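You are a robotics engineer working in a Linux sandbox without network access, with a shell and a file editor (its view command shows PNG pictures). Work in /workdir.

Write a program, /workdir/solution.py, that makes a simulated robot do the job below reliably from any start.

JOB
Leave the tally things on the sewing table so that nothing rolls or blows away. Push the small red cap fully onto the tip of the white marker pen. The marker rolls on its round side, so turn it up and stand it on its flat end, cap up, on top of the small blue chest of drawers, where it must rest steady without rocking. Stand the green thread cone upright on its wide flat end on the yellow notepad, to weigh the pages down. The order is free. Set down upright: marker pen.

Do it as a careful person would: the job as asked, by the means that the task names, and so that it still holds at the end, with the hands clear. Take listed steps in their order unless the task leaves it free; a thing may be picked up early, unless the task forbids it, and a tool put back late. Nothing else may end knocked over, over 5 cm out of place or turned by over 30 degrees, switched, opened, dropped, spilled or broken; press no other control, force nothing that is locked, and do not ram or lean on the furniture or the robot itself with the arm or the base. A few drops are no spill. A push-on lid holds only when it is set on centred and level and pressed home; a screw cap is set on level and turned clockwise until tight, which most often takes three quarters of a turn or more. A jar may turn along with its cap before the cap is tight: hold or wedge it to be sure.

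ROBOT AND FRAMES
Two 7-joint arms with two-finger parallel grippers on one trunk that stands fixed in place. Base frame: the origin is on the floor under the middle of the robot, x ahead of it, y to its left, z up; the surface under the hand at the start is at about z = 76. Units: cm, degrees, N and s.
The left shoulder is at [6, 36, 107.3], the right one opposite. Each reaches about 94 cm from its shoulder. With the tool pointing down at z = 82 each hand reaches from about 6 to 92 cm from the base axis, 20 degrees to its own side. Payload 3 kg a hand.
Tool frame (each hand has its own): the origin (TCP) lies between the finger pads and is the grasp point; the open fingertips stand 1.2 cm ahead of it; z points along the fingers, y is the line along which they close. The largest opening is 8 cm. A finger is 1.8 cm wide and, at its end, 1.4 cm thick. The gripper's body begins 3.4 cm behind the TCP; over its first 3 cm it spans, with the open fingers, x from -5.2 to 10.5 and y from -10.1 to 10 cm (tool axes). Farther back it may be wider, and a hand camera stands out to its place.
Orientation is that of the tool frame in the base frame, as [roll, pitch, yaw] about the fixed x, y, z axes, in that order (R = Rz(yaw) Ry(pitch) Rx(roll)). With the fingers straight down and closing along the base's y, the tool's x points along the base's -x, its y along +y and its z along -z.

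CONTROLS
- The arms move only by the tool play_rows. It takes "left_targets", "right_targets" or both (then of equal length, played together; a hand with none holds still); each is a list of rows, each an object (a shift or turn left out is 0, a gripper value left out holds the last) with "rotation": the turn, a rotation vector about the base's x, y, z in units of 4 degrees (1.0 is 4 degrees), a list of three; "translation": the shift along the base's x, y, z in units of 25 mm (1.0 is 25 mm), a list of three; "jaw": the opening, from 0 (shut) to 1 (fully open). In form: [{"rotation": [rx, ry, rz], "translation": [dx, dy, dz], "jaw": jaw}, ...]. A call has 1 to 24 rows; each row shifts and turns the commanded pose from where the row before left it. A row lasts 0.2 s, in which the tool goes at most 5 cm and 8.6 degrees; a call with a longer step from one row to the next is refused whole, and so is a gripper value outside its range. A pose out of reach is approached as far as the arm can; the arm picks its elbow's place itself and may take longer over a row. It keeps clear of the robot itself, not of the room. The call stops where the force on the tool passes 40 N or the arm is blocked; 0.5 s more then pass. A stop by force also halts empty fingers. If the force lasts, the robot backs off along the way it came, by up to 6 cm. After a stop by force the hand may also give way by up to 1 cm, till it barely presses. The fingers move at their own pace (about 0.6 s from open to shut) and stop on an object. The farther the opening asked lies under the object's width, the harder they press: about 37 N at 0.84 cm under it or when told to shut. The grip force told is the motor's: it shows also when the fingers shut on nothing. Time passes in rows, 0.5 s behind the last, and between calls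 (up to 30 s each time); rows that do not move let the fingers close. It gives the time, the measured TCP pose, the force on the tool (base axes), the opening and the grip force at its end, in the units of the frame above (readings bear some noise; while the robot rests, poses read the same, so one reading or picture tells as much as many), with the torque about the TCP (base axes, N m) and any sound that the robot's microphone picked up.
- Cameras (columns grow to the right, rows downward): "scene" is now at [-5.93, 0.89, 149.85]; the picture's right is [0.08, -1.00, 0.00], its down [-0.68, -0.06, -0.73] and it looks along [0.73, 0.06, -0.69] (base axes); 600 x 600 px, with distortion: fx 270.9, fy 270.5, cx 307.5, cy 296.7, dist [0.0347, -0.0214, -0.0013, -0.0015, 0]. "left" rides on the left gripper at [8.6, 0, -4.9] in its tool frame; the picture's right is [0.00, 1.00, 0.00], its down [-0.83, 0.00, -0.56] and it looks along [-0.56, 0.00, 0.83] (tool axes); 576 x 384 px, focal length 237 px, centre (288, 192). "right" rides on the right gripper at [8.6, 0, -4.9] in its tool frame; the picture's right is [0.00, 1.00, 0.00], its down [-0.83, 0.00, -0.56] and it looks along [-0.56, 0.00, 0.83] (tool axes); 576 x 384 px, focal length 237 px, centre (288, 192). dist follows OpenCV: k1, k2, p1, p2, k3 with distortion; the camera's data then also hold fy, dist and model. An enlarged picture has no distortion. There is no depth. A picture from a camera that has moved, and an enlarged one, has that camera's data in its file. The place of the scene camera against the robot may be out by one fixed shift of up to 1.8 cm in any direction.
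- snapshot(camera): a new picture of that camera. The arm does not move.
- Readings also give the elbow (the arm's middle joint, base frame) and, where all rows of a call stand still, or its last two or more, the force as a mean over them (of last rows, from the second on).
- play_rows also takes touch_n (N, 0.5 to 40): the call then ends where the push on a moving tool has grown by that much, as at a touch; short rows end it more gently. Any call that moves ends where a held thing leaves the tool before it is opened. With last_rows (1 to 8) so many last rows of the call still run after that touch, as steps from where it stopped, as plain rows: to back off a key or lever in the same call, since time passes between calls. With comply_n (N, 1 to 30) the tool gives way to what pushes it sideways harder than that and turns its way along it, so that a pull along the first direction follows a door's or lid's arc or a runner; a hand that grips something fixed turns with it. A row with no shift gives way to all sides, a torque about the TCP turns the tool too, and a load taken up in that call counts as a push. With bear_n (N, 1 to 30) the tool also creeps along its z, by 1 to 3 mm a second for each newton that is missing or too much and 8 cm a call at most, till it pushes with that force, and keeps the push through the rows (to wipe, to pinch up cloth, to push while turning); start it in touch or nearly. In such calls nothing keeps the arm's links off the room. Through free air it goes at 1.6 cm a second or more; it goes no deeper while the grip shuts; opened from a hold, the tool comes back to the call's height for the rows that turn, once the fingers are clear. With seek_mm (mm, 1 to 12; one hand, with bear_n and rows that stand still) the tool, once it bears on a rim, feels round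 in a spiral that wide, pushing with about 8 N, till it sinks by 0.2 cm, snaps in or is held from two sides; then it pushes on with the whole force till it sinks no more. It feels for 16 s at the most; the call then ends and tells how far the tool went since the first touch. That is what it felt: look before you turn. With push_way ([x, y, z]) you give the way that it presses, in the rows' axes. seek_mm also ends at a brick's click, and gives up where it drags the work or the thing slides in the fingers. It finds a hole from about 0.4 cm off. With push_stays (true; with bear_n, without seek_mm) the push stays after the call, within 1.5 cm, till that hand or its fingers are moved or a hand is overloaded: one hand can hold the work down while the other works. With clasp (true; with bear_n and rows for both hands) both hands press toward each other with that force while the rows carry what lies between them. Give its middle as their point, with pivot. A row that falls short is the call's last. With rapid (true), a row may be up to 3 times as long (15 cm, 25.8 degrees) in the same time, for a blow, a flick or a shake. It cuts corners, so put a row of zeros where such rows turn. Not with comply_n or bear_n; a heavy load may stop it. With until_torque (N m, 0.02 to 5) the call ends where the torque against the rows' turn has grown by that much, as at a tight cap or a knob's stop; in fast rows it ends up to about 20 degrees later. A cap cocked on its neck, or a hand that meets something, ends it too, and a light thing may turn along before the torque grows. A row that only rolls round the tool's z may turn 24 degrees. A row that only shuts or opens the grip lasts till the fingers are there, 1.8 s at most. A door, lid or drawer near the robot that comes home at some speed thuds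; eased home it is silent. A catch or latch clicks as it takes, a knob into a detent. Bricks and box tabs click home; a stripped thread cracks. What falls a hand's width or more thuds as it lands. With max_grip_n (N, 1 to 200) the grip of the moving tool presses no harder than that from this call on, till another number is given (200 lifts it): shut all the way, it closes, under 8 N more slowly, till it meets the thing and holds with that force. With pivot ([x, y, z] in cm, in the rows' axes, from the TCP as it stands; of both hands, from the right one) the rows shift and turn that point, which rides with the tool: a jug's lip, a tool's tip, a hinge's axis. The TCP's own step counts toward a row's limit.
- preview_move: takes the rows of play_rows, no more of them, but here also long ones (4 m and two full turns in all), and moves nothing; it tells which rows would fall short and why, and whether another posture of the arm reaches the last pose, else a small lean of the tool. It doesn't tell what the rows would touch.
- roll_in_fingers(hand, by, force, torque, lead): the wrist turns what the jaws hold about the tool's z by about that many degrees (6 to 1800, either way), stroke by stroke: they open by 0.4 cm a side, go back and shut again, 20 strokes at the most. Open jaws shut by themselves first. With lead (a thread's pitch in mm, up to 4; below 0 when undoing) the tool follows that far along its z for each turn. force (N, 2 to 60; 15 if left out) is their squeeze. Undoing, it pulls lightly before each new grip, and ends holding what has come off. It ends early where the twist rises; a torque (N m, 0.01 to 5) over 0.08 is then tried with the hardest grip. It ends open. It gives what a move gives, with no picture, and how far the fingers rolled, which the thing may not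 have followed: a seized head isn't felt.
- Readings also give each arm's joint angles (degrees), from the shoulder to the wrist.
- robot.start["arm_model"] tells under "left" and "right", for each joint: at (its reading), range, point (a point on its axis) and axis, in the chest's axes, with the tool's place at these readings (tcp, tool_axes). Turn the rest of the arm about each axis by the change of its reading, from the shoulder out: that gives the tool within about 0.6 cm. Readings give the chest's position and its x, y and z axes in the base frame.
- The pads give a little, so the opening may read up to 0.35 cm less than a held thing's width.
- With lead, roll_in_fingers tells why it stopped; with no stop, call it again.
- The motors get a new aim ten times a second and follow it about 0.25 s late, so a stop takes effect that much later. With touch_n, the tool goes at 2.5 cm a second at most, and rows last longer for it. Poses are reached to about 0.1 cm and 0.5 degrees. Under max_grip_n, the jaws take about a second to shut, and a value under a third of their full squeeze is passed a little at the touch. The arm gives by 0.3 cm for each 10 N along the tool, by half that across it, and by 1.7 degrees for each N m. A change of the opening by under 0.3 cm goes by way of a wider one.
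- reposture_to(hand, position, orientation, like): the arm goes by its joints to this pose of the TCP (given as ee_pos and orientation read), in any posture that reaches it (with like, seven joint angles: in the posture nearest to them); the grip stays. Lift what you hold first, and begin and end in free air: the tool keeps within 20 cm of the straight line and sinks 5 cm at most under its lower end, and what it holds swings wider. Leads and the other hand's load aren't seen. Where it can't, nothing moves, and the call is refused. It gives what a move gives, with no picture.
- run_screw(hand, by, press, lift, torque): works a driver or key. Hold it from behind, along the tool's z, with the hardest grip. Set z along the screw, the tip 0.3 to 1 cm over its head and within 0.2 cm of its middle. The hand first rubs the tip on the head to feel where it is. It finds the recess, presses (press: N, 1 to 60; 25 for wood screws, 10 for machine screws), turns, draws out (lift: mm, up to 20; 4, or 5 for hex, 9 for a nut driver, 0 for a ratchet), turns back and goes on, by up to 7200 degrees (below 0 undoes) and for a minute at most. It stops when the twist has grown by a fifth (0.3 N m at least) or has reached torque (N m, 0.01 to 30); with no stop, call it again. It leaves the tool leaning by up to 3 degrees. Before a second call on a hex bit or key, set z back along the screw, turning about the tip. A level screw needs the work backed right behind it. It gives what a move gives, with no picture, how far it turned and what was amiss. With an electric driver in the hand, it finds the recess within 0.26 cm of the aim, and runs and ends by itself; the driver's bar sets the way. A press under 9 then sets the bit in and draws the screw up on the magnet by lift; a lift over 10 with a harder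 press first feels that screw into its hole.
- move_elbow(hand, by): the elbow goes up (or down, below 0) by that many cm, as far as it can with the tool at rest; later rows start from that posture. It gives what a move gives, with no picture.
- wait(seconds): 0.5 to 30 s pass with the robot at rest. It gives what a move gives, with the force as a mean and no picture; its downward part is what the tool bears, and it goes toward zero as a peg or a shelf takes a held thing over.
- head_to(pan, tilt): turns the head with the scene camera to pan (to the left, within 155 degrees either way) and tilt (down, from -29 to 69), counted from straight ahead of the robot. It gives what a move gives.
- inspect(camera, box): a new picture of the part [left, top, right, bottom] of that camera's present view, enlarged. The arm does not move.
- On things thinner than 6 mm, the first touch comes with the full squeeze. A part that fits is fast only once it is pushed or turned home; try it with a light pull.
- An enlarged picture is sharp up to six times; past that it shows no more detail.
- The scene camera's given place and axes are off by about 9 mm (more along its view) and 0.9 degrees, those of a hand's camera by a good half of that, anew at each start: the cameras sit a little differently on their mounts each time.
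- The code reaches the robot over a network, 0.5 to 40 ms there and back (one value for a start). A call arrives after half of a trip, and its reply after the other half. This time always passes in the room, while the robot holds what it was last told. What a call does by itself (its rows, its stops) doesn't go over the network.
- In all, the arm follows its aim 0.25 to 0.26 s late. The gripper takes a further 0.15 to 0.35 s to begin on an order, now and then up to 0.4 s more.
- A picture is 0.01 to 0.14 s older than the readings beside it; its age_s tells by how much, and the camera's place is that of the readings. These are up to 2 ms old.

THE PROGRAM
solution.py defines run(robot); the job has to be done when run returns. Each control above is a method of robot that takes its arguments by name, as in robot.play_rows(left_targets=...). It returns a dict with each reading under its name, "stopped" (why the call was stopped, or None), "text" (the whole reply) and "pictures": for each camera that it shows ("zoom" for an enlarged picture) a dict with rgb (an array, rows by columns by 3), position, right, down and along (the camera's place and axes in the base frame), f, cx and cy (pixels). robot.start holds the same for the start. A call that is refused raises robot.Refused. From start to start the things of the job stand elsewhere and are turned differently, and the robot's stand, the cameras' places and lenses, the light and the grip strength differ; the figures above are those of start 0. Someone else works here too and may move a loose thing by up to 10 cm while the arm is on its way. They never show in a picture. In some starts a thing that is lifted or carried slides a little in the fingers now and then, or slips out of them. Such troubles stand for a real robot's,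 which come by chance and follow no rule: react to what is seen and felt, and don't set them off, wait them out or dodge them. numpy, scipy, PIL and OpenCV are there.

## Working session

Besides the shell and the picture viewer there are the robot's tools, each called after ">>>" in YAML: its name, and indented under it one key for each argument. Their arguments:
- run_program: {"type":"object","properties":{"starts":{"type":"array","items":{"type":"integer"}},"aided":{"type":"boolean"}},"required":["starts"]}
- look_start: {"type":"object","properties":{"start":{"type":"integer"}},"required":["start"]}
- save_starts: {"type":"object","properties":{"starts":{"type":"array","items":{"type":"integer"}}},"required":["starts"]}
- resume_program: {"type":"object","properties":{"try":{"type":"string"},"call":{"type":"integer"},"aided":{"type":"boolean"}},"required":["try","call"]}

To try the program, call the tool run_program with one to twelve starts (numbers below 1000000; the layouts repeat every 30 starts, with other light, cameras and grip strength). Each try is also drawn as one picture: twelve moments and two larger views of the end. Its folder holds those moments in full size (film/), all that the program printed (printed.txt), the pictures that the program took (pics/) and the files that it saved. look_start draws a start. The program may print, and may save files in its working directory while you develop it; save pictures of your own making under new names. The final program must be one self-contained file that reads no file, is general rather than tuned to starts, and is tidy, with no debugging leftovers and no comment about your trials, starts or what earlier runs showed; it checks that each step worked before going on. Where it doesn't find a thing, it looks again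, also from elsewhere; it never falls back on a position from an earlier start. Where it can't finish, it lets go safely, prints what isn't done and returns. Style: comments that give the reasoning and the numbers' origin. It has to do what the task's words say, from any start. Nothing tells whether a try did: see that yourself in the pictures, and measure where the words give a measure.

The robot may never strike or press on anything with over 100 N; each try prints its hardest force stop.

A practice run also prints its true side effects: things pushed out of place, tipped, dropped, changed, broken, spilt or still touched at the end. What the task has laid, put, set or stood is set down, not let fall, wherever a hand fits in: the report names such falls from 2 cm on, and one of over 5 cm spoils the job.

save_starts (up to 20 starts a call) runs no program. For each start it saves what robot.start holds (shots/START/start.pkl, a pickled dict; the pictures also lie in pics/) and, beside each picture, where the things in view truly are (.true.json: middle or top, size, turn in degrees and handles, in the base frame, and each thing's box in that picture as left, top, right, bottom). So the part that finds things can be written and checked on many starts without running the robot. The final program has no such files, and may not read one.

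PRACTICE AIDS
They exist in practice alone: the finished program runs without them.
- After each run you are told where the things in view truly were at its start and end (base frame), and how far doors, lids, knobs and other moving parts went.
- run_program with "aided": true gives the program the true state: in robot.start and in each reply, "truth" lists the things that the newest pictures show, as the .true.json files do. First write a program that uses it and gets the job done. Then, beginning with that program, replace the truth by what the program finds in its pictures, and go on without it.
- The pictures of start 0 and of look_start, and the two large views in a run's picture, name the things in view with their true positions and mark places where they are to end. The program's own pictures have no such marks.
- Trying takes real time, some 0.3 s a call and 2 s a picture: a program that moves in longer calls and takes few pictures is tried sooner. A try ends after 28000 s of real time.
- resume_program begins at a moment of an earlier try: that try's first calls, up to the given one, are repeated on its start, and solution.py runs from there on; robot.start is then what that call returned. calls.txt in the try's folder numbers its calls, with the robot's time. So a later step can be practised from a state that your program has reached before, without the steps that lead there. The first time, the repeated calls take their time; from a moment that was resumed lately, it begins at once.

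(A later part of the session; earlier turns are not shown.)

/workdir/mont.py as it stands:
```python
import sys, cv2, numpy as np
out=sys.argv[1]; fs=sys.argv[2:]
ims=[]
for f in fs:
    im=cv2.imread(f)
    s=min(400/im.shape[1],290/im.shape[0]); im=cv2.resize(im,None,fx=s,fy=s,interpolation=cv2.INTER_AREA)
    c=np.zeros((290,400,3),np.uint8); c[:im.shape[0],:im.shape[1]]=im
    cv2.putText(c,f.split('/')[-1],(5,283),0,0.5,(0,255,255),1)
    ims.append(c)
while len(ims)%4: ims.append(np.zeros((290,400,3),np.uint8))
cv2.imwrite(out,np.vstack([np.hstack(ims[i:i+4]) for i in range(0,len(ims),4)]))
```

>>> run_program:
  starts: [3071,3072,3073,3075,3076,3077,3078,3079,3080,3081,3090,3104]

```text
start 3071: the program ran to its end; ended at 186 s after 133 calls; force stops 0; side effects: none; picture: runs/064_start3071/film.png
truly, at the start (base frame, cm): marker pen middle [61.9, 35.9, 76.9], turned 124.0 degrees; small parts chest middle [74.0, 19.0, 82.1], turned 180.0 degrees; green thread cone middle [55.8, -31.6, 82.0], turned -108.0 degrees; tally pad middle [86.9, -19.5, 76.4], turned -79.0 degrees; red thread cone middle [73.5, 1.0, 89.0], turned 180.0 degrees; marker cap middle [58.0, 24.8, 78.3], turned 180.0 degrees; upper parts drawer middle [73.3, 19.0, 83.7], slid to 0.0 (shut 0.0, open 11.0); lower parts drawer middle [73.3, 19.0, 77.9], slid to 0.0 (shut 0.0, open 11.0); handwheel middle [88.3, 24.5, 96.2], turned to 0.0 degrees (shut 0.0, open 360.0); bobbin winder latch middle [93.3, 21.9, 102.0], turned to -35.0 degrees (shut -35.0, open 10.0)
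truly, at the end (base frame, cm): marker pen middle [73.8, 19.0, 94.3], turned -111.0 degrees; small parts chest middle [74.0, 19.0, 82.1], turned 180.0 degrees; green thread cone middle [85.7, -19.9, 82.8], turned -169.0 degrees; tally pad middle [86.9, -19.5, 76.4], turned -79.0 degrees; marker cap middle [73.8, 18.8, 99.3], turned 170.0 degrees; red thread cone middle [73.5, 1.0, 89.0], turned 180.0 degrees; upper parts drawer middle [73.3, 19.0, 83.7], slid to 0.0 (shut 0.0, open 11.0); lower parts drawer middle [73.3, 19.0, 77.9], slid to 0.0 (shut 0.0, open 11.0); handwheel middle [88.3, 24.5, 96.2], turned to 0.0 degrees (shut 0.0, open 360.0)
truly, parts that move: upper parts drawer slides from 0 (shut) to 110 (open) mm: 0 at the start, 0 to 0 on the way, 0 at the end; lower parts drawer slides from 0 (shut) to 110 (open) mm: 0 at the start, 0 to 0 on the way, 0 at the end; handwheel turns from 0 (shut) to 360 (open) degrees: 0 at the start, 0 to 0 on the way, 0 at the end; bobbin winder latch turns from -35 (shut) to 10 (open) degrees: -35 at the start, -35 to -35 on the way, -35 at the end; reverse lever turns from 0 (shut) to 25 (open) degrees: -0 at the start, -0 to -0 on the way, -0 at the end; stitch length dial turns from -105 (shut) to 105 (open) degrees: -15 at the start, -15 to -15 on the way, -15 at the end; bobbin winder spindle turns from 0 (shut) to 360 (open) degrees: 0 at the start, 0 to 0 on the way, 0 at the end
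Done.

start 3072: the program ran to its end; ended at 188 s after 128 calls; force stops 0; side effects: none; picture: runs/064_start3072/film.png
truly, at the start (base frame, cm): marker pen middle [61.9, 35.9, 76.9], turned 124.0 degrees; small parts chest middle [80.6, 34.7, 82.1], turned 1.0 degrees; green thread cone middle [57.7, -20.4, 82.0], turned 144.0 degrees; tally pad middle [76.0, -22.6, 76.4], turned -4.0 degrees; marker cap middle [58.0, 24.8, 78.3], turned 180.0 degrees; red thread cone middle [73.5, 1.0, 89.0], turned 180.0 degrees; handwheel middle [88.3, 24.5, 96.2], turned to 0.0 degrees (shut 0.0, open 360.0)
truly, at the end (base frame, cm): marker pen middle [80.4, 34.7, 94.3], turned -104.0 degrees; small parts chest middle [80.6, 34.7, 82.1], turned 1.0 degrees; green thread cone middle [76.0, -23.5, 82.8], turned 100.0 degrees; tally pad middle [76.0, -22.6, 76.4], turned -4.0 degrees; marker cap middle [80.3, 34.7, 99.3], turned 109.0 degrees; red thread cone middle [73.5, 1.0, 89.0], turned 180.0 degrees; handwheel middle [88.3, 24.5, 96.2], turned to 0.0 degrees (shut 0.0, open 360.0)
truly, parts that move: handwheel turns from 0 (shut) to 360 (open) degrees: 0 at the start, 0 to 0 on the way, 0 at the end; reverse lever turns from 0 (shut) to 25 (open) degrees: -0 at the start, -0 to -0 on the way, -0 at the end; bobbin winder latch turns from -35 (shut) to 10 (open) degrees: -35 at the start, -35 to -35 on the way, -35 at the end; stitch length dial turns from -105 (shut) to 105 (open) degrees: -15 at the start, -15 to -15 on the way, -15 at the end; upper parts drawer slides from 0 (shut) to 110 (open) mm: 0 at the start, 0 to 0 on the way, 0 at the end; lower parts drawer slides from 0 (shut) to 110 (open) mm: 0 at the start,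 0 to 0 on the way, 0 at the end
Done.

start 3073: the program ran to its end; ended at 191 s after 130 calls; force stops 0; side effects: none; picture: runs/064_start3073/film.png
truly, at the start (base frame, cm): marker pen middle [61.8, 30.9, 76.9], turned 124.0 degrees; small parts chest middle [76.8, 14.5, 82.1], turned 175.0 degrees; green thread cone middle [56.8, -30.4, 82.0], turned 118.0 degrees; tally pad middle [81.9, -23.2, 76.4], turned 7.0 degrees; marker cap middle [58.0, 19.8, 78.3], turned -180.0 degrees; red thread cone middle [73.5, -4.0, 89.0], turned -180.0 degrees; handwheel middle [88.3, 19.5, 96.2], turned to 0.0 degrees (shut 0.0, open 360.0); upper parts drawer middle [76.1, 14.6, 83.7], slid to 0.0 (shut 0.0, open 11.0); lower parts drawer middle [76.1, 14.6, 77.9], slid to 0.0 (shut 0.0, open 11.0); stitch length dial middle [96.5, 25.7, 92.8], turned to -15.0 degrees (shut -105.0, open 105.0); reverse lever middle [96.2, 26.1, 86.8], turned to -0.0 degrees (shut 0.0, open 25.0)
truly, at the end (base frame, cm): marker pen middle [76.7, 14.5, 94.3], turned -33.0 degrees; small parts chest middle [76.8, 14.5, 82.1], turned 175.0 degrees; green thread cone middle [82.5, -24.3, 82.8], turned 96.0 degrees; tally pad middle [81.9, -23.2, 76.4], turned 7.0 degrees; marker cap middle [76.8, 14.4, 99.3], turned -163.0 degrees; handwheel middle [88.3, 19.5, 96.2], turned to 0.0 degrees (shut 0.0, open 360.0); red thread cone middle [73.5, -4.0, 89.0], turned -180.0 degrees; upper parts drawer middle [76.1, 14.6, 83.7], slid to 0.0 (shut 0.0, open 11.0); bobbin winder latch middle [93.3, 16.9, 102.0], turned to -35.0 degrees (shut -35.0, open 10.0); lower parts drawer middle [76.1, 14.6, 77.9], slid to 0.0 (shut 0.0, open 11.0); bobbin winder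 spindle middle [96.5, 17.4, 101.4], turned to 0.0 degrees (shut 0.0, open 360.0); stitch length dial middle [96.5, 25.7, 92.8], turned to -15.0 degrees (shut -105.0, open 105.0)
truly, parts that move: handwheel turns from 0 (shut) to 360 (open) degrees: 0 at the start, 0 to 0 on the way, 0 at the end; upper parts drawer slides from 0 (shut) to 110 (open) mm: 0 at the start, 0 to 0 on the way, 0 at the end; lower parts drawer slides from 0 (shut) to 110 (open) mm: 0 at the start, 0 to 0 on the way, 0 at the end; stitch length dial turns from -105 (shut) to 105 (open) degrees: -15 at the start, -15 to -15 on the way, -15 at the end; reverse lever turns from 0 (shut) to 25 (open) degrees: -0 at the start, -0 to -0 on the way, -0 at the end; power switch turns from -40 (shut) to 40 (open) degrees: 40 at the start, 40 to 40 on the way, 40 at the end; bobbin winder latch turns from -35 (shut) to 10 (open) degrees: -35 at the start, -35 to -35 on the way, -35 at the end; speed dial turns from -90 (shut) to 90 (open) degrees: 0 at the start, 0 to 0 on the way, 0 at the end
Done.

start 3075: the program ran to its end; ended at 186 s after 127 calls; force stops 0; side effects: none; picture: runs/064_start3075/film.png
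truly, at the start (base frame, cm): marker pen middle [66.9, 35.9, 76.9], turned 124.0 degrees; small parts chest middle [86.1, 26.6, 82.1], turned -106.0 degrees; green thread cone middle [62.0, -15.0, 82.0], turned 180.0 degrees; tally pad middle [81.4, -15.7, 76.4], turned 162.0 degrees; red thread cone middle [78.5, 1.0, 89.0], turned 180.0 degrees; marker cap middle [63.0, 24.8, 78.3], turned 180.0 degrees; upper parts drawer middle [85.9, 25.9, 83.7], slid to 0.0 (shut 0.0, open 11.0); handwheel middle [93.3, 24.5, 96.2], turned to 0.0 degrees (shut 0.0, open 360.0); lower parts drawer middle [85.9, 25.9, 77.9], slid to 0.0 (shut 0.0, open 11.0); bobbin winder latch middle [98.3, 21.8, 102.0], turned to -35.0 degrees (shut -35.0, open 10.0)
truly, at the end (base frame, cm): marker pen middle [86.5, 26.4, 94.3], turned -126.0 degrees; small parts chest middle [86.1, 26.6, 82.1], turned -106.0 degrees; green thread cone middle [82.0, -14.6, 82.8], turned 137.0 degrees; tally pad middle [81.4, -15.7, 76.4], turned 162.0 degrees; red thread cone middle [78.5, 1.0, 89.0], turned 180.0 degrees; marker cap middle [86.3, 26.3, 99.3], turned 108.0 degrees; handwheel middle [93.3, 24.5, 96.2], turned to 0.0 degrees (shut 0.0, open 360.0); upper parts drawer middle [85.9, 25.9, 83.7], slid to 0.0 (shut 0.0, open 11.0)
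truly, parts that move: upper parts drawer slides from 0 (shut) to 110 (open) mm: 0 at the start, 0 to 0 on the way, 0 at the end; handwheel turns from 0 (shut) to 360 (open) degrees: 0 at the start, 0 to 0 on the way, 0 at the end; lower parts drawer slides from 0 (shut) to 110 (open) mm: 0 at the start, 0 to 0 on the way, 0 at the end; bobbin winder latch turns from -35 (shut) to 10 (open) degrees: -35 at the start, -35 to -35 on the way, -35 at the end; reverse lever turns from 0 (shut) to 25 (open) degrees: -0 at the start, -0 to -0 on the way, -0 at the end; stitch length dial turns from -105 (shut) to 105 (open) degrees: -15 at the start, -15 to -15 on the way, -15 at the end; power switch turns from -40 (shut) to 40 (open) degrees: 40 at the start, 40 to 40 on the way, 40 at the end
Done.

start 3076: the program ran to its end; ended at 222 s after 145 calls; force stops 0; side effects: none; picture: runs/064_start3076/film.png
truly, at the start (base frame, cm): marker pen middle [66.9, 30.9, 76.9], turned 124.0 degrees; small parts chest middle [87.2, 23.1, 82.1], turned 168.0 degrees; green thread cone middle [63.6, -31.5, 82.0], turned -135.0 degrees; tally pad middle [84.1, -18.6, 76.4], turned 13.0 degrees; marker cap middle [63.0, 19.8, 78.3], turned 180.0 degrees; red thread cone middle [78.5, -4.0, 89.0], turned 180.0 degrees
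truly, at the end (base frame, cm): marker pen middle [86.1, 22.8, 94.3], turned -131.0 degrees; small parts chest middle [87.2, 23.1, 82.1], turned 168.0 degrees; green thread cone middle [83.6, -19.3, 82.8], turned -165.0 degrees; tally pad middle [84.1, -18.6, 76.4], turned 13.0 degrees; marker cap middle [86.0, 22.7, 99.3], turned 122.0 degrees; red thread cone middle [78.5, -4.0, 89.0], turned 180.0 degrees
truly, parts that move: handwheel turns from 0 (shut) to 360 (open) degrees: 0 at the start, 0 to 0 on the way, 0 at the end; bobbin winder latch turns from -35 (shut) to 10 (open) degrees: -35 at the start, -35 to -35 on the way, -35 at the end; upper parts drawer slides from 0 (shut) to 110 (open) mm: 0 at the start, 0 to 0 on the way, 0 at the end; lower parts drawer slides from 0 (shut) to 110 (open) mm: 0 at the start, 0 to 0 on the way, 0 at the end; reverse lever turns from 0 (shut) to 25 (open) degrees: -0 at the start, -0 to -0 on the way, -0 at the end; stitch length dial turns from -105 (shut) to 105 (open) degrees: -15 at the start, -15 to -15 on the way, -15 at the end
Setback: the cap slid to the fingertips.
Done.

start 3077: the program ran to its end; ended at 185 s after 125 calls; force stops 0; side effects: none; picture: runs/064_start3077/film.png
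truly, at the start (base frame, cm): marker pen middle [61.9, 30.9, 76.9], turned 124.0 degrees; small parts chest middle [76.6, 11.4, 82.1], turned -14.0 degrees; green thread cone middle [70.6, -32.1, 82.0], turned 46.0 degrees; tally pad middle [92.9, -29.4, 76.4], turned -93.0 degrees; marker cap middle [58.0, 19.8, 78.3], turned 180.0 degrees; red thread cone middle [73.5, -4.0, 89.0], turned 180.0 degrees; handwheel middle [88.3, 19.5, 96.2], turned to 0.0 degrees (shut 0.0, open 360.0); bobbin winder latch middle [93.3, 16.9, 102.0], turned to -35.0 degrees (shut -35.0, open 10.0)
truly, at the end (base frame, cm): marker pen middle [76.5, 11.2, 94.3], turned -86.0 degrees; small parts chest middle [76.6, 11.4, 82.1], turned -14.0 degrees; green thread cone middle [91.6, -29.6, 82.8], turned 1.0 degrees; tally pad middle [92.9, -29.4, 76.4], turned -93.0 degrees; marker cap middle [76.6, 11.1, 99.3], turned -143.0 degrees; red thread cone middle [73.5, -4.0, 89.0], turned 180.0 degrees; handwheel middle [88.3, 19.5, 96.2], turned to 0.0 degrees (shut 0.0, open 360.0); speed dial middle [93.9, 23.5, 103.7], turned to 0.0 degrees (shut -90.0, open 90.0); bobbin winder latch middle [93.3, 16.9, 102.0], turned to -35.0 degrees (shut -35.0, open 10.0); bobbin winder spindle middle [96.5, 17.4, 101.4], turned to 0.0 degrees (shut 0.0, open 360.0)
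truly, parts that move: handwheel turns from 0 (shut) to 360 (open) degrees: 0 at the start, 0 to 0 on the way, 0 at the end; bobbin winder latch turns from -35 (shut) to 10 (open) degrees: -35 at the start, -35 to -35 on the way, -35 at the end; lower parts drawer slides from 0 (shut) to 110 (open) mm: 0 at the start, 0 to 0 on the way, 0 at the end; upper parts drawer slides from 0 (shut) to 110 (open) mm: 0 at the start, 0 to 0 on the way, 0 at the end; bobbin winder spindle turns from 0 (shut) to 360 (open) degrees: 0 at the start, 0 to 0 on the way, 0 at the end; reverse lever turns from 0 (shut) to 25 (open) degrees: -0 at the start, -0 to -0 on the way, -0 at the end; stitch length dial turns from -105 (shut) to 105 (open) degrees: -15 at the start, -15 to -15 on the way, -15 at the end; needle lamp switch turns from -40 (shut) to 40 (open) degrees: -40 at the start, -40 to -40 on the way, -40 at the end
Done.

start 3078: the program ran to its end; ended at 205 s after 138 calls; force stops 0; side effects: none; picture: runs/064_start3078/film.png
truly, at the start (base frame, cm): marker pen middle [61.9, 30.9, 76.9], turned 124.0 degrees; small parts chest middle [81.8, 18.2, 82.1], turned -87.0 degrees; green thread cone middle [59.0, -28.0, 82.0], turned 91.0 degrees; tally pad middle [79.0, -21.3, 76.4], turned 1.0 degrees; red thread cone middle [73.5, -4.0, 89.0], turned 180.0 degrees; marker cap middle [58.0, 19.8, 78.3], turned 180.0 degrees; handwheel middle [88.3, 19.5, 96.2], turned to 0.0 degrees (shut 0.0, open 360.0); upper parts drawer middle [81.8, 17.4, 83.7], slid to 0.0 (shut 0.0, open 11.0); bobbin winder latch middle [93.3, 16.9, 102.0], turned to -35.0 degrees (shut -35.0, open 10.0); lower parts drawer middle [81.8, 17.4, 77.9], slid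 to 0.0 (shut 0.0, open 11.0)
truly, at the end (base frame, cm): marker pen middle [82.2, 18.2, 94.3], turned 122.0 degrees; small parts chest middle [81.8, 18.2, 82.1], turned -87.0 degrees; green thread cone middle [78.5, -22.5, 82.8], turned 56.0 degrees; tally pad middle [79.0, -21.3, 76.4], turned 1.0 degrees; marker cap middle [82.1, 18.1, 99.3], turned 110.0 degrees; red thread cone middle [73.5, -4.0, 89.0], turned 180.0 degrees; handwheel middle [88.3, 19.5, 96.2], turned to 0.0 degrees (shut 0.0, open 360.0); speed dial middle [93.9, 23.5, 103.7], turned to 0.0 degrees (shut -90.0, open 90.0); bobbin winder latch middle [93.3, 16.9, 102.0], turned to -35.0 degrees (shut -35.0, open 10.0); upper parts drawer middle [81.8, 17.4, 83.7], slid to 0.0 (shut 0.0, open 11.0)
truly, parts that move: handwheel turns from 0 (shut) to 360 (open) degrees: 0 at the start, 0 to 0 on the way, 0 at the end; upper parts drawer slides from 0 (shut) to 110 (open) mm: 0 at the start, 0 to 0 on the way, 0 at the end; bobbin winder latch turns from -35 (shut) to 10 (open) degrees: -35 at the start, -35 to -35 on the way, -35 at the end; lower parts drawer slides from 0 (shut) to 110 (open) mm: 0 at the start, 0 to 0 on the way, 0 at the end; reverse lever turns from 0 (shut) to 25 (open) degrees: -0 at the start, -0 to -0 on the way, -0 at the end; stitch length dial turns from -105 (shut) to 105 (open) degrees: -15 at the start, -15 to -15 on the way, -15 at the end; speed dial turns from -90 (shut) to 90 (open) degrees: 0 at the start, 0 to 0 on the way, 0 at the end
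Done.

start 3079: the program ran to its end; ended at 185 s after 129 calls; force stops 0; side effects: none; picture: runs/064_start3079/film.png
truly, at the start (base frame, cm): marker pen middle [61.9, 25.9, 76.9], turned 124.0 degrees; small parts chest middle [71.9, 7.6, 82.1], turned -106.0 degrees; green thread cone middle [56.6, -20.9, 82.0], turned -180.0 degrees; tally pad middle [78.5, -31.8, 76.4], turned -160.0 degrees; red thread cone middle [73.5, -9.0, 89.0], turned 180.0 degrees; marker cap middle [58.0, 14.8, 78.3], turned 180.0 degrees; upper parts drawer middle [71.7, 6.9, 83.7], slid to 0.0 (shut 0.0, open 11.0); spare presser foot middle [68.3, 6.5, 78.1], turned -106.0 degrees; lower parts drawer middle [71.7, 6.9, 77.9], slid to 0.0 (shut 0.0, open 11.0); handwheel middle [88.3, 14.5, 96.2], turned to 0.0 degrees (shut 0.0, open 360.0)
truly, at the end (base frame, cm): marker pen middle [72.2, 7.5, 94.3], turned -132.0 degrees; small parts chest middle [71.9, 7.6, 82.1], turned -106.0 degrees; green thread cone middle [78.4, -30.5, 82.8], turned 135.0 degrees; tally pad middle [78.5, -31.8, 76.4], turned -160.0 degrees; marker cap middle [72.2, 7.3, 99.3], turned 172.0 degrees; red thread cone middle [73.5, -9.0, 89.0], turned 180.0 degrees; upper parts drawer middle [71.7, 6.9, 83.7], slid to 0.0 (shut 0.0, open 11.0); spare presser foot middle [68.3, 6.5, 78.1], turned -106.0 degrees; handwheel middle [88.3, 14.5, 96.2], turned to 0.0 degrees (shut 0.0, open 360.0); lower parts drawer middle [71.7, 6.9, 77.9], slid to 0.0 (shut 0.0, open 11.0)
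truly, parts that move: upper parts drawer slides from 0 (shut) to 110 (open) mm: 0 at the start, 0 to 0 on the way, 0 at the end; lower parts drawer slides from 0 (shut) to 110 (open) mm: 0 at the start, 0 to 0 on the way, 0 at the end; handwheel turns from 0 (shut) to 360 (open) degrees: 0 at the start, 0 to 0 on the way, 0 at the end; reverse lever turns from 0 (shut) to 25 (open) degrees: -0 at the start, -0 to -0 on the way, -0 at the end; stitch length dial turns from -105 (shut) to 105 (open) degrees: -15 at the start, -15 to -15 on the way, -15 at the end; bobbin winder latch turns from -35 (shut) to 10 (open) degrees: -35 at the start, -35 to -35 on the way, -35 at the end
Done.

start 3080: the program ran to its end; ended at 210 s after 141 calls; force stops 0; side effects: none; picture: runs/064_start3080/film.png
truly, at the start (base frame, cm): marker pen middle [61.9, 35.9, 76.9], turned 124.0 degrees; small parts chest middle [79.1, 14.9, 82.1], turned 84.0 degrees; green thread cone middle [56.1, -12.8, 82.0], turned -30.0 degrees; tally pad middle [92.0, -22.2, 76.4], turned -85.0 degrees; marker cap middle [58.0, 24.8, 78.3], turned 180.0 degrees; red thread cone middle [73.5, 1.0, 89.0], turned 180.0 degrees; handwheel middle [88.3, 24.5, 96.2], turned to 0.0 degrees (shut 0.0, open 360.0); upper parts drawer middle [79.2, 15.6, 83.7], slid to 0.0 (shut 0.0, open 11.0); lower parts drawer middle [79.2, 15.6, 77.9], slid to 0.0 (shut 0.0, open 11.0); bobbin winder latch middle [93.3, 21.9, 102.0], turned to -35.0 degrees (shut -35.0, open 10.0)
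truly, at the end (base frame, cm): marker pen middle [78.8, 15.3, 94.3], turned 179.0 degrees; small parts chest middle [79.1, 14.9, 82.1], turned 84.0 degrees; green thread cone middle [90.9, -22.3, 82.8], turned -87.0 degrees; tally pad middle [92.0, -22.2, 76.4], turned -85.0 degrees; marker cap middle [78.6, 15.3, 99.3], turned 112.0 degrees; red thread cone middle [73.5, 1.0, 89.0], turned 180.0 degrees; handwheel middle [88.3, 24.5, 96.2], turned to 0.0 degrees (shut 0.0, open 360.0); upper parts drawer middle [79.2, 15.6, 83.7], slid to 0.0 (shut 0.0, open 11.0); bobbin winder latch middle [93.3, 21.9, 102.0], turned to -35.0 degrees (shut -35.0, open 10.0); lower parts drawer middle [79.2, 15.6, 77.9], slid to 0.0 (shut 0.0, open 11.0)
truly, parts that move: handwheel turns from 0 (shut) to 360 (open) degrees: 0 at the start, 0 to 0 on the way, 0 at the end; upper parts drawer slides from 0 (shut) to 110 (open) mm: 0 at the start, 0 to 0 on the way, 0 at the end; lower parts drawer slides from 0 (shut) to 110 (open) mm: 0 at the start, 0 to 0 on the way, 0 at the end; bobbin winder latch turns from -35 (shut) to 10 (open) degrees: -35 at the start, -35 to -35 on the way, -35 at the end; reverse lever turns from 0 (shut) to 25 (open) degrees: -0 at the start, -0 to -0 on the way, -0 at the end; stitch length dial turns from -105 (shut) to 105 (open) degrees: -15 at the start, -15 to -15 on the way, -15 at the end; bobbin winder spindle turns from 0 (shut) to 360 (open) degrees: 0 at the start, 0 to 0 on the way, 0 at the end
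Done.

start 3081: the program ran to its end; ended at 297 s after 197 calls; force stops 0; side effects: none; picture: runs/064_start3081/film.png
truly, at the start (base frame, cm): marker pen middle [61.9, 30.9, 76.9], turned 124.0 degrees; small parts chest middle [79.3, 12.4, 82.1], turned 120.0 degrees; green thread cone middle [59.4, -34.6, 82.0], turned -171.0 degrees; tally pad middle [81.4, -25.8, 76.4], turned -86.0 degrees; marker cap middle [58.0, 19.8, 78.3], turned 180.0 degrees; red thread cone middle [73.5, -4.0, 89.0], turned 180.0 degrees; handwheel middle [88.3, 19.5, 96.2], turned to 0.0 degrees (shut 0.0, open 360.0); upper parts drawer middle [78.9, 13.0, 83.7], slid to 0.0 (shut 0.0, open 11.0); bobbin winder latch middle [93.3, 16.9, 102.0], turned to -35.0 degrees (shut -35.0, open 10.0); lower parts drawer middle [78.9, 13.0, 77.9], slid to 0.0 (shut 0.0, open 11.0); stitch length dial middle [96.5, 25.6, 92.8], turned to -15.0 degrees (shut -105.0, open 105.0)
truly, at the end (base frame, cm): marker pen middle [78.9, 12.9, 94.3], turned 124.0 degrees; small parts chest middle [79.3, 12.4, 82.1], turned 120.0 degrees; green thread cone middle [80.2, -26.1, 82.8], turned 144.0 degrees; tally pad middle [81.4, -25.8, 76.4], turned -86.0 degrees; marker cap middle [79.1, 12.9, 99.3], turned -112.0 degrees; red thread cone middle [73.5, -4.0, 89.0], turned 180.0 degrees; handwheel middle [88.3, 19.5, 96.2], turned to 0.0 degrees (shut 0.0, open 360.0); upper parts drawer middle [78.9, 13.0, 83.7], slid to 0.0 (shut 0.0, open 11.0); bobbin winder latch middle [93.3, 16.9, 102.0], turned to -35.0 degrees (shut -35.0, open 10.0); lower parts drawer middle [78.9, 13.0, 77.9], slid to 0.0 (shut 0.0, open 11.0); stitch length dial middle [96.5, 25.6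, 92.8], turned to -15.0 degrees (shut -105.0, open 105.0)
truly, parts that move: handwheel turns from 0 (shut) to 360 (open) degrees: 0 at the start, 0 to 0 on the way, 0 at the end; upper parts drawer slides from 0 (shut) to 110 (open) mm: 0 at the start, 0 to 0 on the way, 0 at the end; bobbin winder latch turns from -35 (shut) to 10 (open) degrees: -35 at the start, -35 to -35 on the way, -35 at the end; lower parts drawer slides from 0 (shut) to 110 (open) mm: 0 at the start, 0 to 0 on the way, 0 at the end; stitch length dial turns from -105 (shut) to 105 (open) degrees: -15 at the start, -15 to -15 on the way, -15 at the end; reverse lever turns from 0 (shut) to 25 (open) degrees: -0 at the start, -0 to -0 on the way, -0 at the end; power switch turns from -40 (shut) to 40 (open) degrees: 40 at the start, 40 to 40 on the way, 40 at the end; bobbin winder spindle turns from 0 (shut) to 360 (open) degrees: 0 at the start, 0 to 0 on the way, 0 at the end
Setback: the marker pen has been moved.
Setback: the cap is no longer in the fingers.
Done.

start 3090: the program ran to its end; ended at 199 s after 138 calls; force stops 0; side effects: none; picture: runs/064_start3090/film.png
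truly, at the start (base frame, cm): marker pen middle [61.9, 25.9, 76.9], turned 124.0 degrees; small parts chest middle [79.3, 28.1, 82.1], turned -99.0 degrees; green thread cone middle [54.9, -26.2, 82.0], turned -90.0 degrees; tally pad middle [77.0, -28.2, 76.4], turned 179.0 degrees; marker cap middle [58.0, 14.8, 78.3], turned 180.0 degrees; red thread cone middle [73.5, -9.0, 89.0], turned 180.0 degrees; upper parts drawer middle [79.2, 27.3, 83.7], slid to 0.0 (shut 0.0, open 11.0); spare presser foot middle [75.8, 26.6, 78.1], turned -99.0 degrees; handwheel middle [88.3, 14.5, 96.2], turned to 0.0 degrees (shut 0.0, open 360.0); lower parts drawer middle [79.2, 27.3, 77.9], slid to 0.0 (shut 0.0, open 11.0); bobbin winder latch middle [93.3, 11.9, 102.0], turned to -35.0 degrees (shut -35.0, open 10.0)
truly, at the end (base frame, cm): marker pen middle [78.6, 29.1, 94.3], turned 130.0 degrees; small parts chest middle [79.3, 28.1, 82.1], turned -99.0 degrees; green thread cone middle [76.8, -27.1, 82.8], turned -135.0 degrees; tally pad middle [77.0, -28.2, 76.4], turned 179.0 degrees; marker cap middle [78.5, 29.1, 99.3], turned 84.0 degrees; red thread cone middle [73.5, -9.0, 89.0], turned 180.0 degrees; upper parts drawer middle [79.2, 27.3, 83.7], slid to 0.0 (shut 0.0, open 11.0); handwheel middle [88.3, 14.5, 96.2], turned to 0.0 degrees (shut 0.0, open 360.0); lower parts drawer middle [79.2, 27.3, 77.9], slid to 0.0 (shut 0.0, open 11.0); bobbin winder latch middle [93.3, 11.9, 102.0], turned to -35.0 degrees (shut -35.0, open 10.0)
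truly, parts that move: upper parts drawer slides from 0 (shut) to 110 (open) mm: 0 at the start, 0 to 0 on the way, 0 at the end; handwheel turns from 0 (shut) to 360 (open) degrees: 0 at the start, 0 to 0 on the way, 0 at the end; lower parts drawer slides from 0 (shut) to 110 (open) mm: 0 at the start, 0 to 0 on the way, 0 at the end; bobbin winder latch turns from -35 (shut) to 10 (open) degrees: -35 at the start, -35 to -35 on the way, -35 at the end; reverse lever turns from 0 (shut) to 25 (open) degrees: -0 at the start, -0 to -0 on the way, -0 at the end; stitch length dial turns from -105 (shut) to 105 (open) degrees: -15 at the start, -15 to -15 on the way, -15 at the end
Done.

start 3104: the program ran to its end; ended at 201 s after 137 calls; force stops 0; side effects: none; picture: runs/064_start3104/film.png
truly, at the start (base frame, cm): marker pen middle [18.3, 69.1, 76.9], turned 169.0 degrees; small parts chest middle [38.7, 61.9, 82.1], turned -128.0 degrees; green thread cone middle [58.3, 23.3, 82.0], turned -122.0 degrees; tally pad middle [76.5, 42.9, 76.4], turned -21.0 degrees; marker cap middle [23.5, 58.6, 78.3], turned -135.0 degrees; handwheel middle [45.1, 79.7, 96.2], turned to 0.0 degrees (shut 0.0, open 360.0); power switch middle [23.8, 87.2, 68.2], turned to 40.0 degrees (shut -40.0, open 40.0); upper parts drawer middle [38.2, 61.3, 83.7], slid to 0.0 (shut 0.0, open 11.0); stitch length dial middle [46.6, 89.9, 92.8], turned to -15.0 degrees (shut -105.0, open 105.0); lower parts drawer middle [38.2, 61.3, 77.9], slid to 0.0 (shut 0.0, open 11.0); reverse lever middle [46.1, 90.0, 86.8], turned to -0.0 degrees (shut 0.0, open 25.0)
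truly, at the end (base frame, cm): marker pen middle [39.0, 61.7, 94.3], turned -80.0 degrees; small parts chest middle [38.7, 61.9, 82.1], turned -128.0 degrees; green thread cone middle [75.9, 42.1, 82.8], turned -138.0 degrees; tally pad middle [76.5, 42.9, 76.4], turned -21.0 degrees; marker cap middle [39.0, 61.6, 99.3], turned -159.0 degrees; handwheel middle [45.1, 79.7, 96.2], turned to 0.0 degrees (shut 0.0, open 360.0); upper parts drawer middle [38.2, 61.3, 83.7], slid to 0.0 (shut 0.0, open 11.0); power switch middle [23.8, 87.2, 68.2], turned to 40.0 degrees (shut -40.0, open 40.0); stitch length dial middle [46.6, 89.9, 92.8], turned to -15.0 degrees (shut -105.0, open 105.0)
truly, parts that move: handwheel turns from 0 (shut) to 360 (open) degrees: 0 at the start, 0 to 0 on the way, 0 at the end; power switch turns from -40 (shut) to 40 (open) degrees: 40 at the start, 40 to 40 on the way, 40 at the end; upper parts drawer slides from 0 (shut) to 110 (open) mm: 0 at the start, 0 to 0 on the way, 0 at the end; stitch length dial turns from -105 (shut) to 105 (open) degrees: -15 at the start, -15 to -15 on the way, -15 at the end; lower parts drawer slides from 0 (shut) to 110 (open) mm: 0 at the start, 0 to 0 on the way, 0 at the end; reverse lever turns from 0 (shut) to 25 (open) degrees: -0 at the start, -0 to -0 on the way, -0 at the end
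Done.
```

View /workdir/runs/064_start3081/film.png

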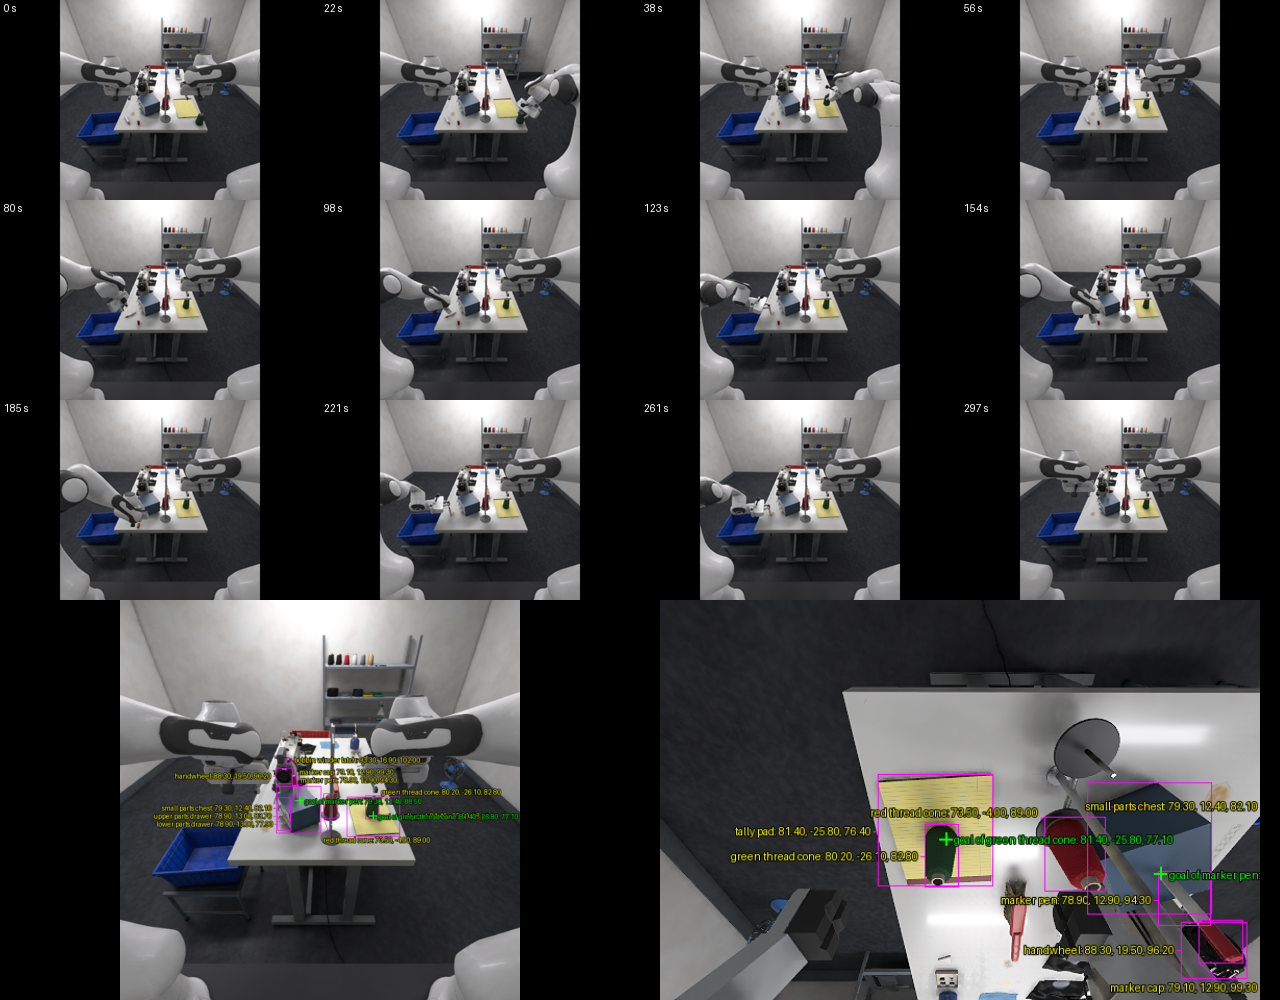

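View /workdir/runs/064_start3076/film.png

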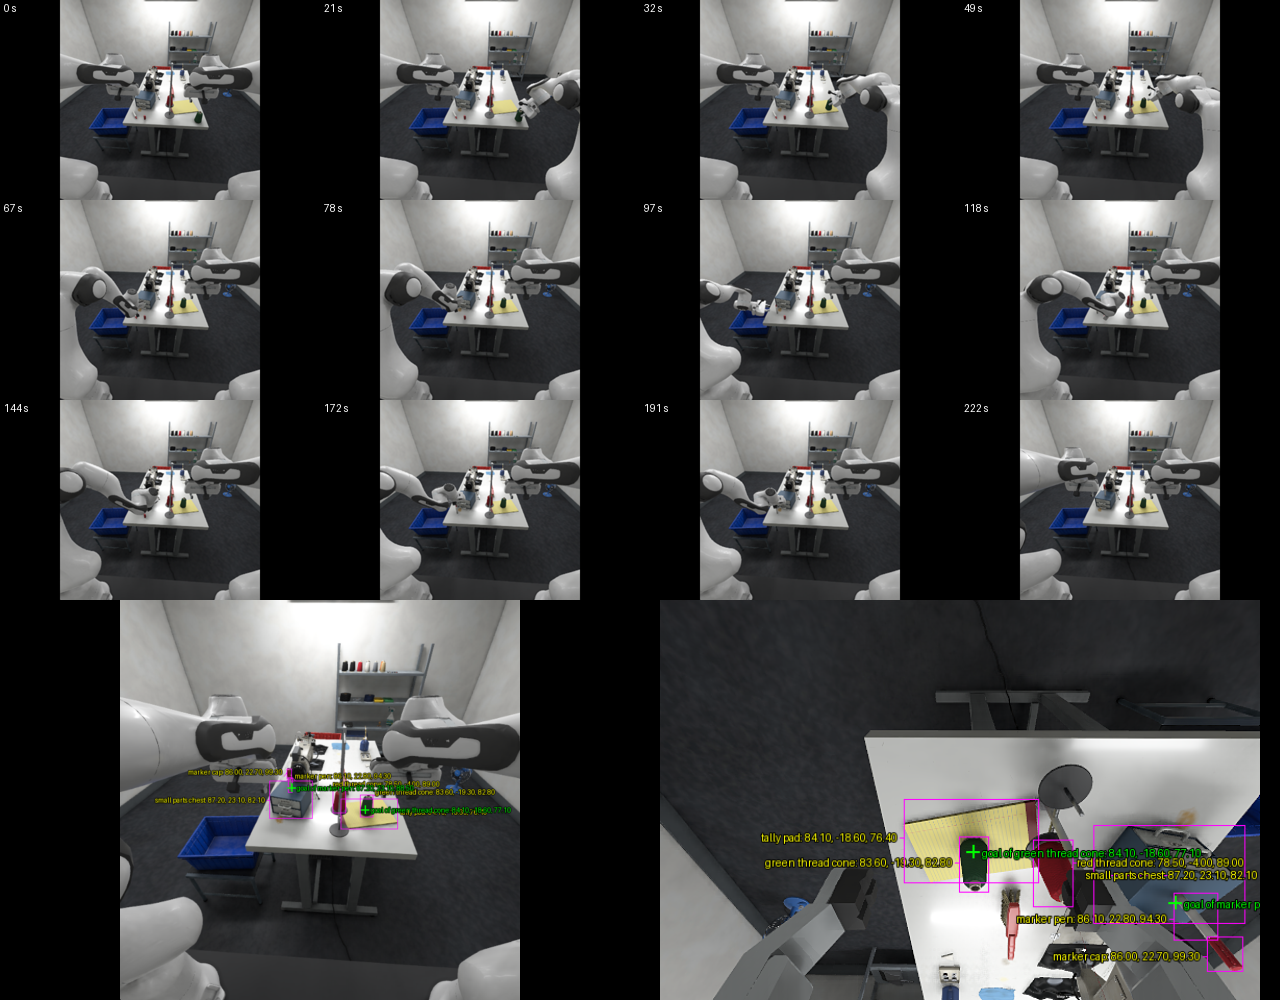

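```bash
cd /workdir; ls runs/064_start3081; ls runs/064_start3081/pics | wc -l; sed -n 1,5p runs/064_start3081/calls.txt | cut -c1-250; for d in runs/064_*; do echo $d $(grep -ci 'thud' $d/calls.txt) $(grep -ci 'left the\|leaves' $d/calls.txt); done; sed -n 95,150p runs/064_start3081/calls.txt | cut -c1-160; diff solution.py solution_run064.py && echo same
```

```text
calls.txt
film
film.png
pics
printed.txt
solution.py
130
1 2.2 s inspect
2 2.6 s inspect
3 3.0 s inspect
4 10.1 s play_rows
5 10.2 s snapshot
runs/064_start3071 0 0
runs/064_start3072 0 0
runs/064_start3073 0 0
runs/064_start3075 0 0
runs/064_start3076 0 0
runs/064_start3077 0 0
runs/064_start3078 0 0
runs/064_start3079 0 0
runs/064_start3080 0 0
runs/064_start3081 0 0
runs/064_start3090 0 0
runs/064_start3104 0 0
95 125.3 s snapshot
96 126.2 s play_rows
97 129.4 s play_rows
98 130.9 s play_rows
99 132.5 s play_rows
100 134.4 s play_rows
101 134.4 s snapshot
102 134.8 s inspect
103 144.3 s play_rows
104 146.6 s play_rows
105 146.7 s snapshot
106 147.2 s inspect
107 153.6 s play_rows
108 153.7 s inspect
109 157.3 s play_rows
110 157.3 s inspect
111 159.8 s play_rows
112 161.5 s play_rows
113 162.6 s play_rows
114 162.7 s inspect
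115 165.7 s play_rows
116 166.4 s play_rows
117 167.9 s play_rows
118 170.9 s play_rows
119 170.9 s snapshot
120 171.4 s inspect
121 178.6 s play_rows
122 178.6 s snapshot
123 179.3 s inspect
124 185.2 s play_rows
125 185.2 s inspect
126 188.9 s play_rows
127 188.9 s inspect
128 191.5 s play_rows
129 193.1 s play_rows
130 194.2 s play_rows
131 194.2 s inspect
132 197.3 s play_rows
133 198.4 s play_rows
134 199.6 s play_rows
135 200.7 s play_rows
136 201.8 s play_rows
137 203.0 s play_rows
138 204.1 s play_rows
139 205.3 s play_rows
140 206.4 s play_rows
141 206.4 s inspect
142 209.1 s play_rows
143 210.0 s play_rows
144 210.0 s inspect
145 212.4 s play_rows
146 213.6 s play_rows
147 214.5 s play_rows
148 214.5 s snapshot
149 215.1 s inspect
150 217.6 s play_rows
same
```

```bash
cd /workdir; d=runs/064_start3081; ls $d/pics/*.png | xargs -n1 basename | tr '\n' ' '; echo; grep -n 'snapshot\|inspect' $d/calls.txt | awk '{print NR, $0}' | sed -n 38,54p
```

```text
000_left.png 000_right.png 000_scene.png 001_zoom.png 002_zoom.png 003_zoom.png 006_right.png 007_zoom.png 009_zoom.png 012_zoom.png 020_zoom.png 040_zoom.png 041_right.png 051_right.png 052_zoom.png 055_right.png 058_left.png 059_zoom.png 062_zoom.png 068_left.png 069_zoom.png 070_zoom.png 071_zoom.png 072_zoom.png 073_zoom.png 074_zoom.png 077_left.png 078_zoom.png 081_left.png 082_zoom.png 085_zoom.png 087_zoom.png 092_zoom.png 106_zoom.png 108_zoom.png 111_zoom.png 113_zoom.png 114_left.png 121_left.png 122_zoom.png 126_left.png 127_zoom.png 130_zoom.png 132_zoom.png 137_zoom.png 142_left.png 143_zoom.png 146_left.png 147_zoom.png 150_zoom.png 152_zoom.png 156_zoom.png 167_zoom.png 171_zoom.png 175_left.png 176_zoom.png 190_zoom.png 194_left.png 195_zoom.png 209_zoom.png 219_zoom.png 220_left.png 226_left.png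 227_zoom.png 230_left.png 
38 105:105 146.7 s snapshot
39 106:106 147.2 s inspect
40 108:108 153.7 s inspect
41 110:110 157.3 s inspect
42 114:114 162.7 s inspect
43 119:119 170.9 s snapshot
44 120:120 171.4 s inspect
45 122:122 178.6 s snapshot
46 123:123 179.3 s inspect
47 125:125 185.2 s inspect
48 127:127 188.9 s inspect
49 131:131 194.2 s inspect
50 141:141 206.4 s inspect
51 144:144 210.0 s inspect
52 148:148 214.5 s snapshot
53 149:149 215.1 s inspect
54 161:161 236.8 s inspect
```

```bash
cd /workdir; p=runs/064_start3081/pics; python3 mont.py /workdir/m3081.png $p/126_left.png $p/137_zoom.png $p/142_left.png $p/143_zoom.png $p/156_zoom.png $p/167_zoom.png; ls -la m3081.png
```

```text
-rw-r--r-- 1 agent agent 707618 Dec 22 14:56 m3081.png
```

View /workdir/m3081.png

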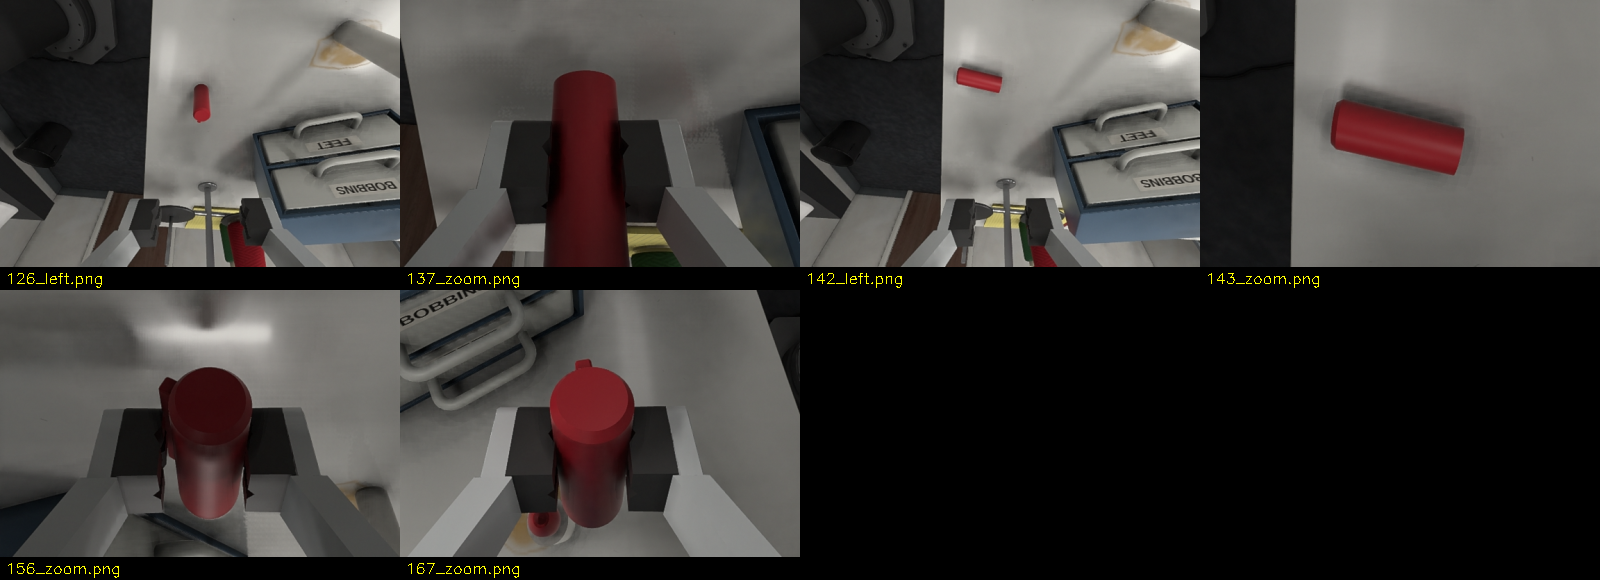

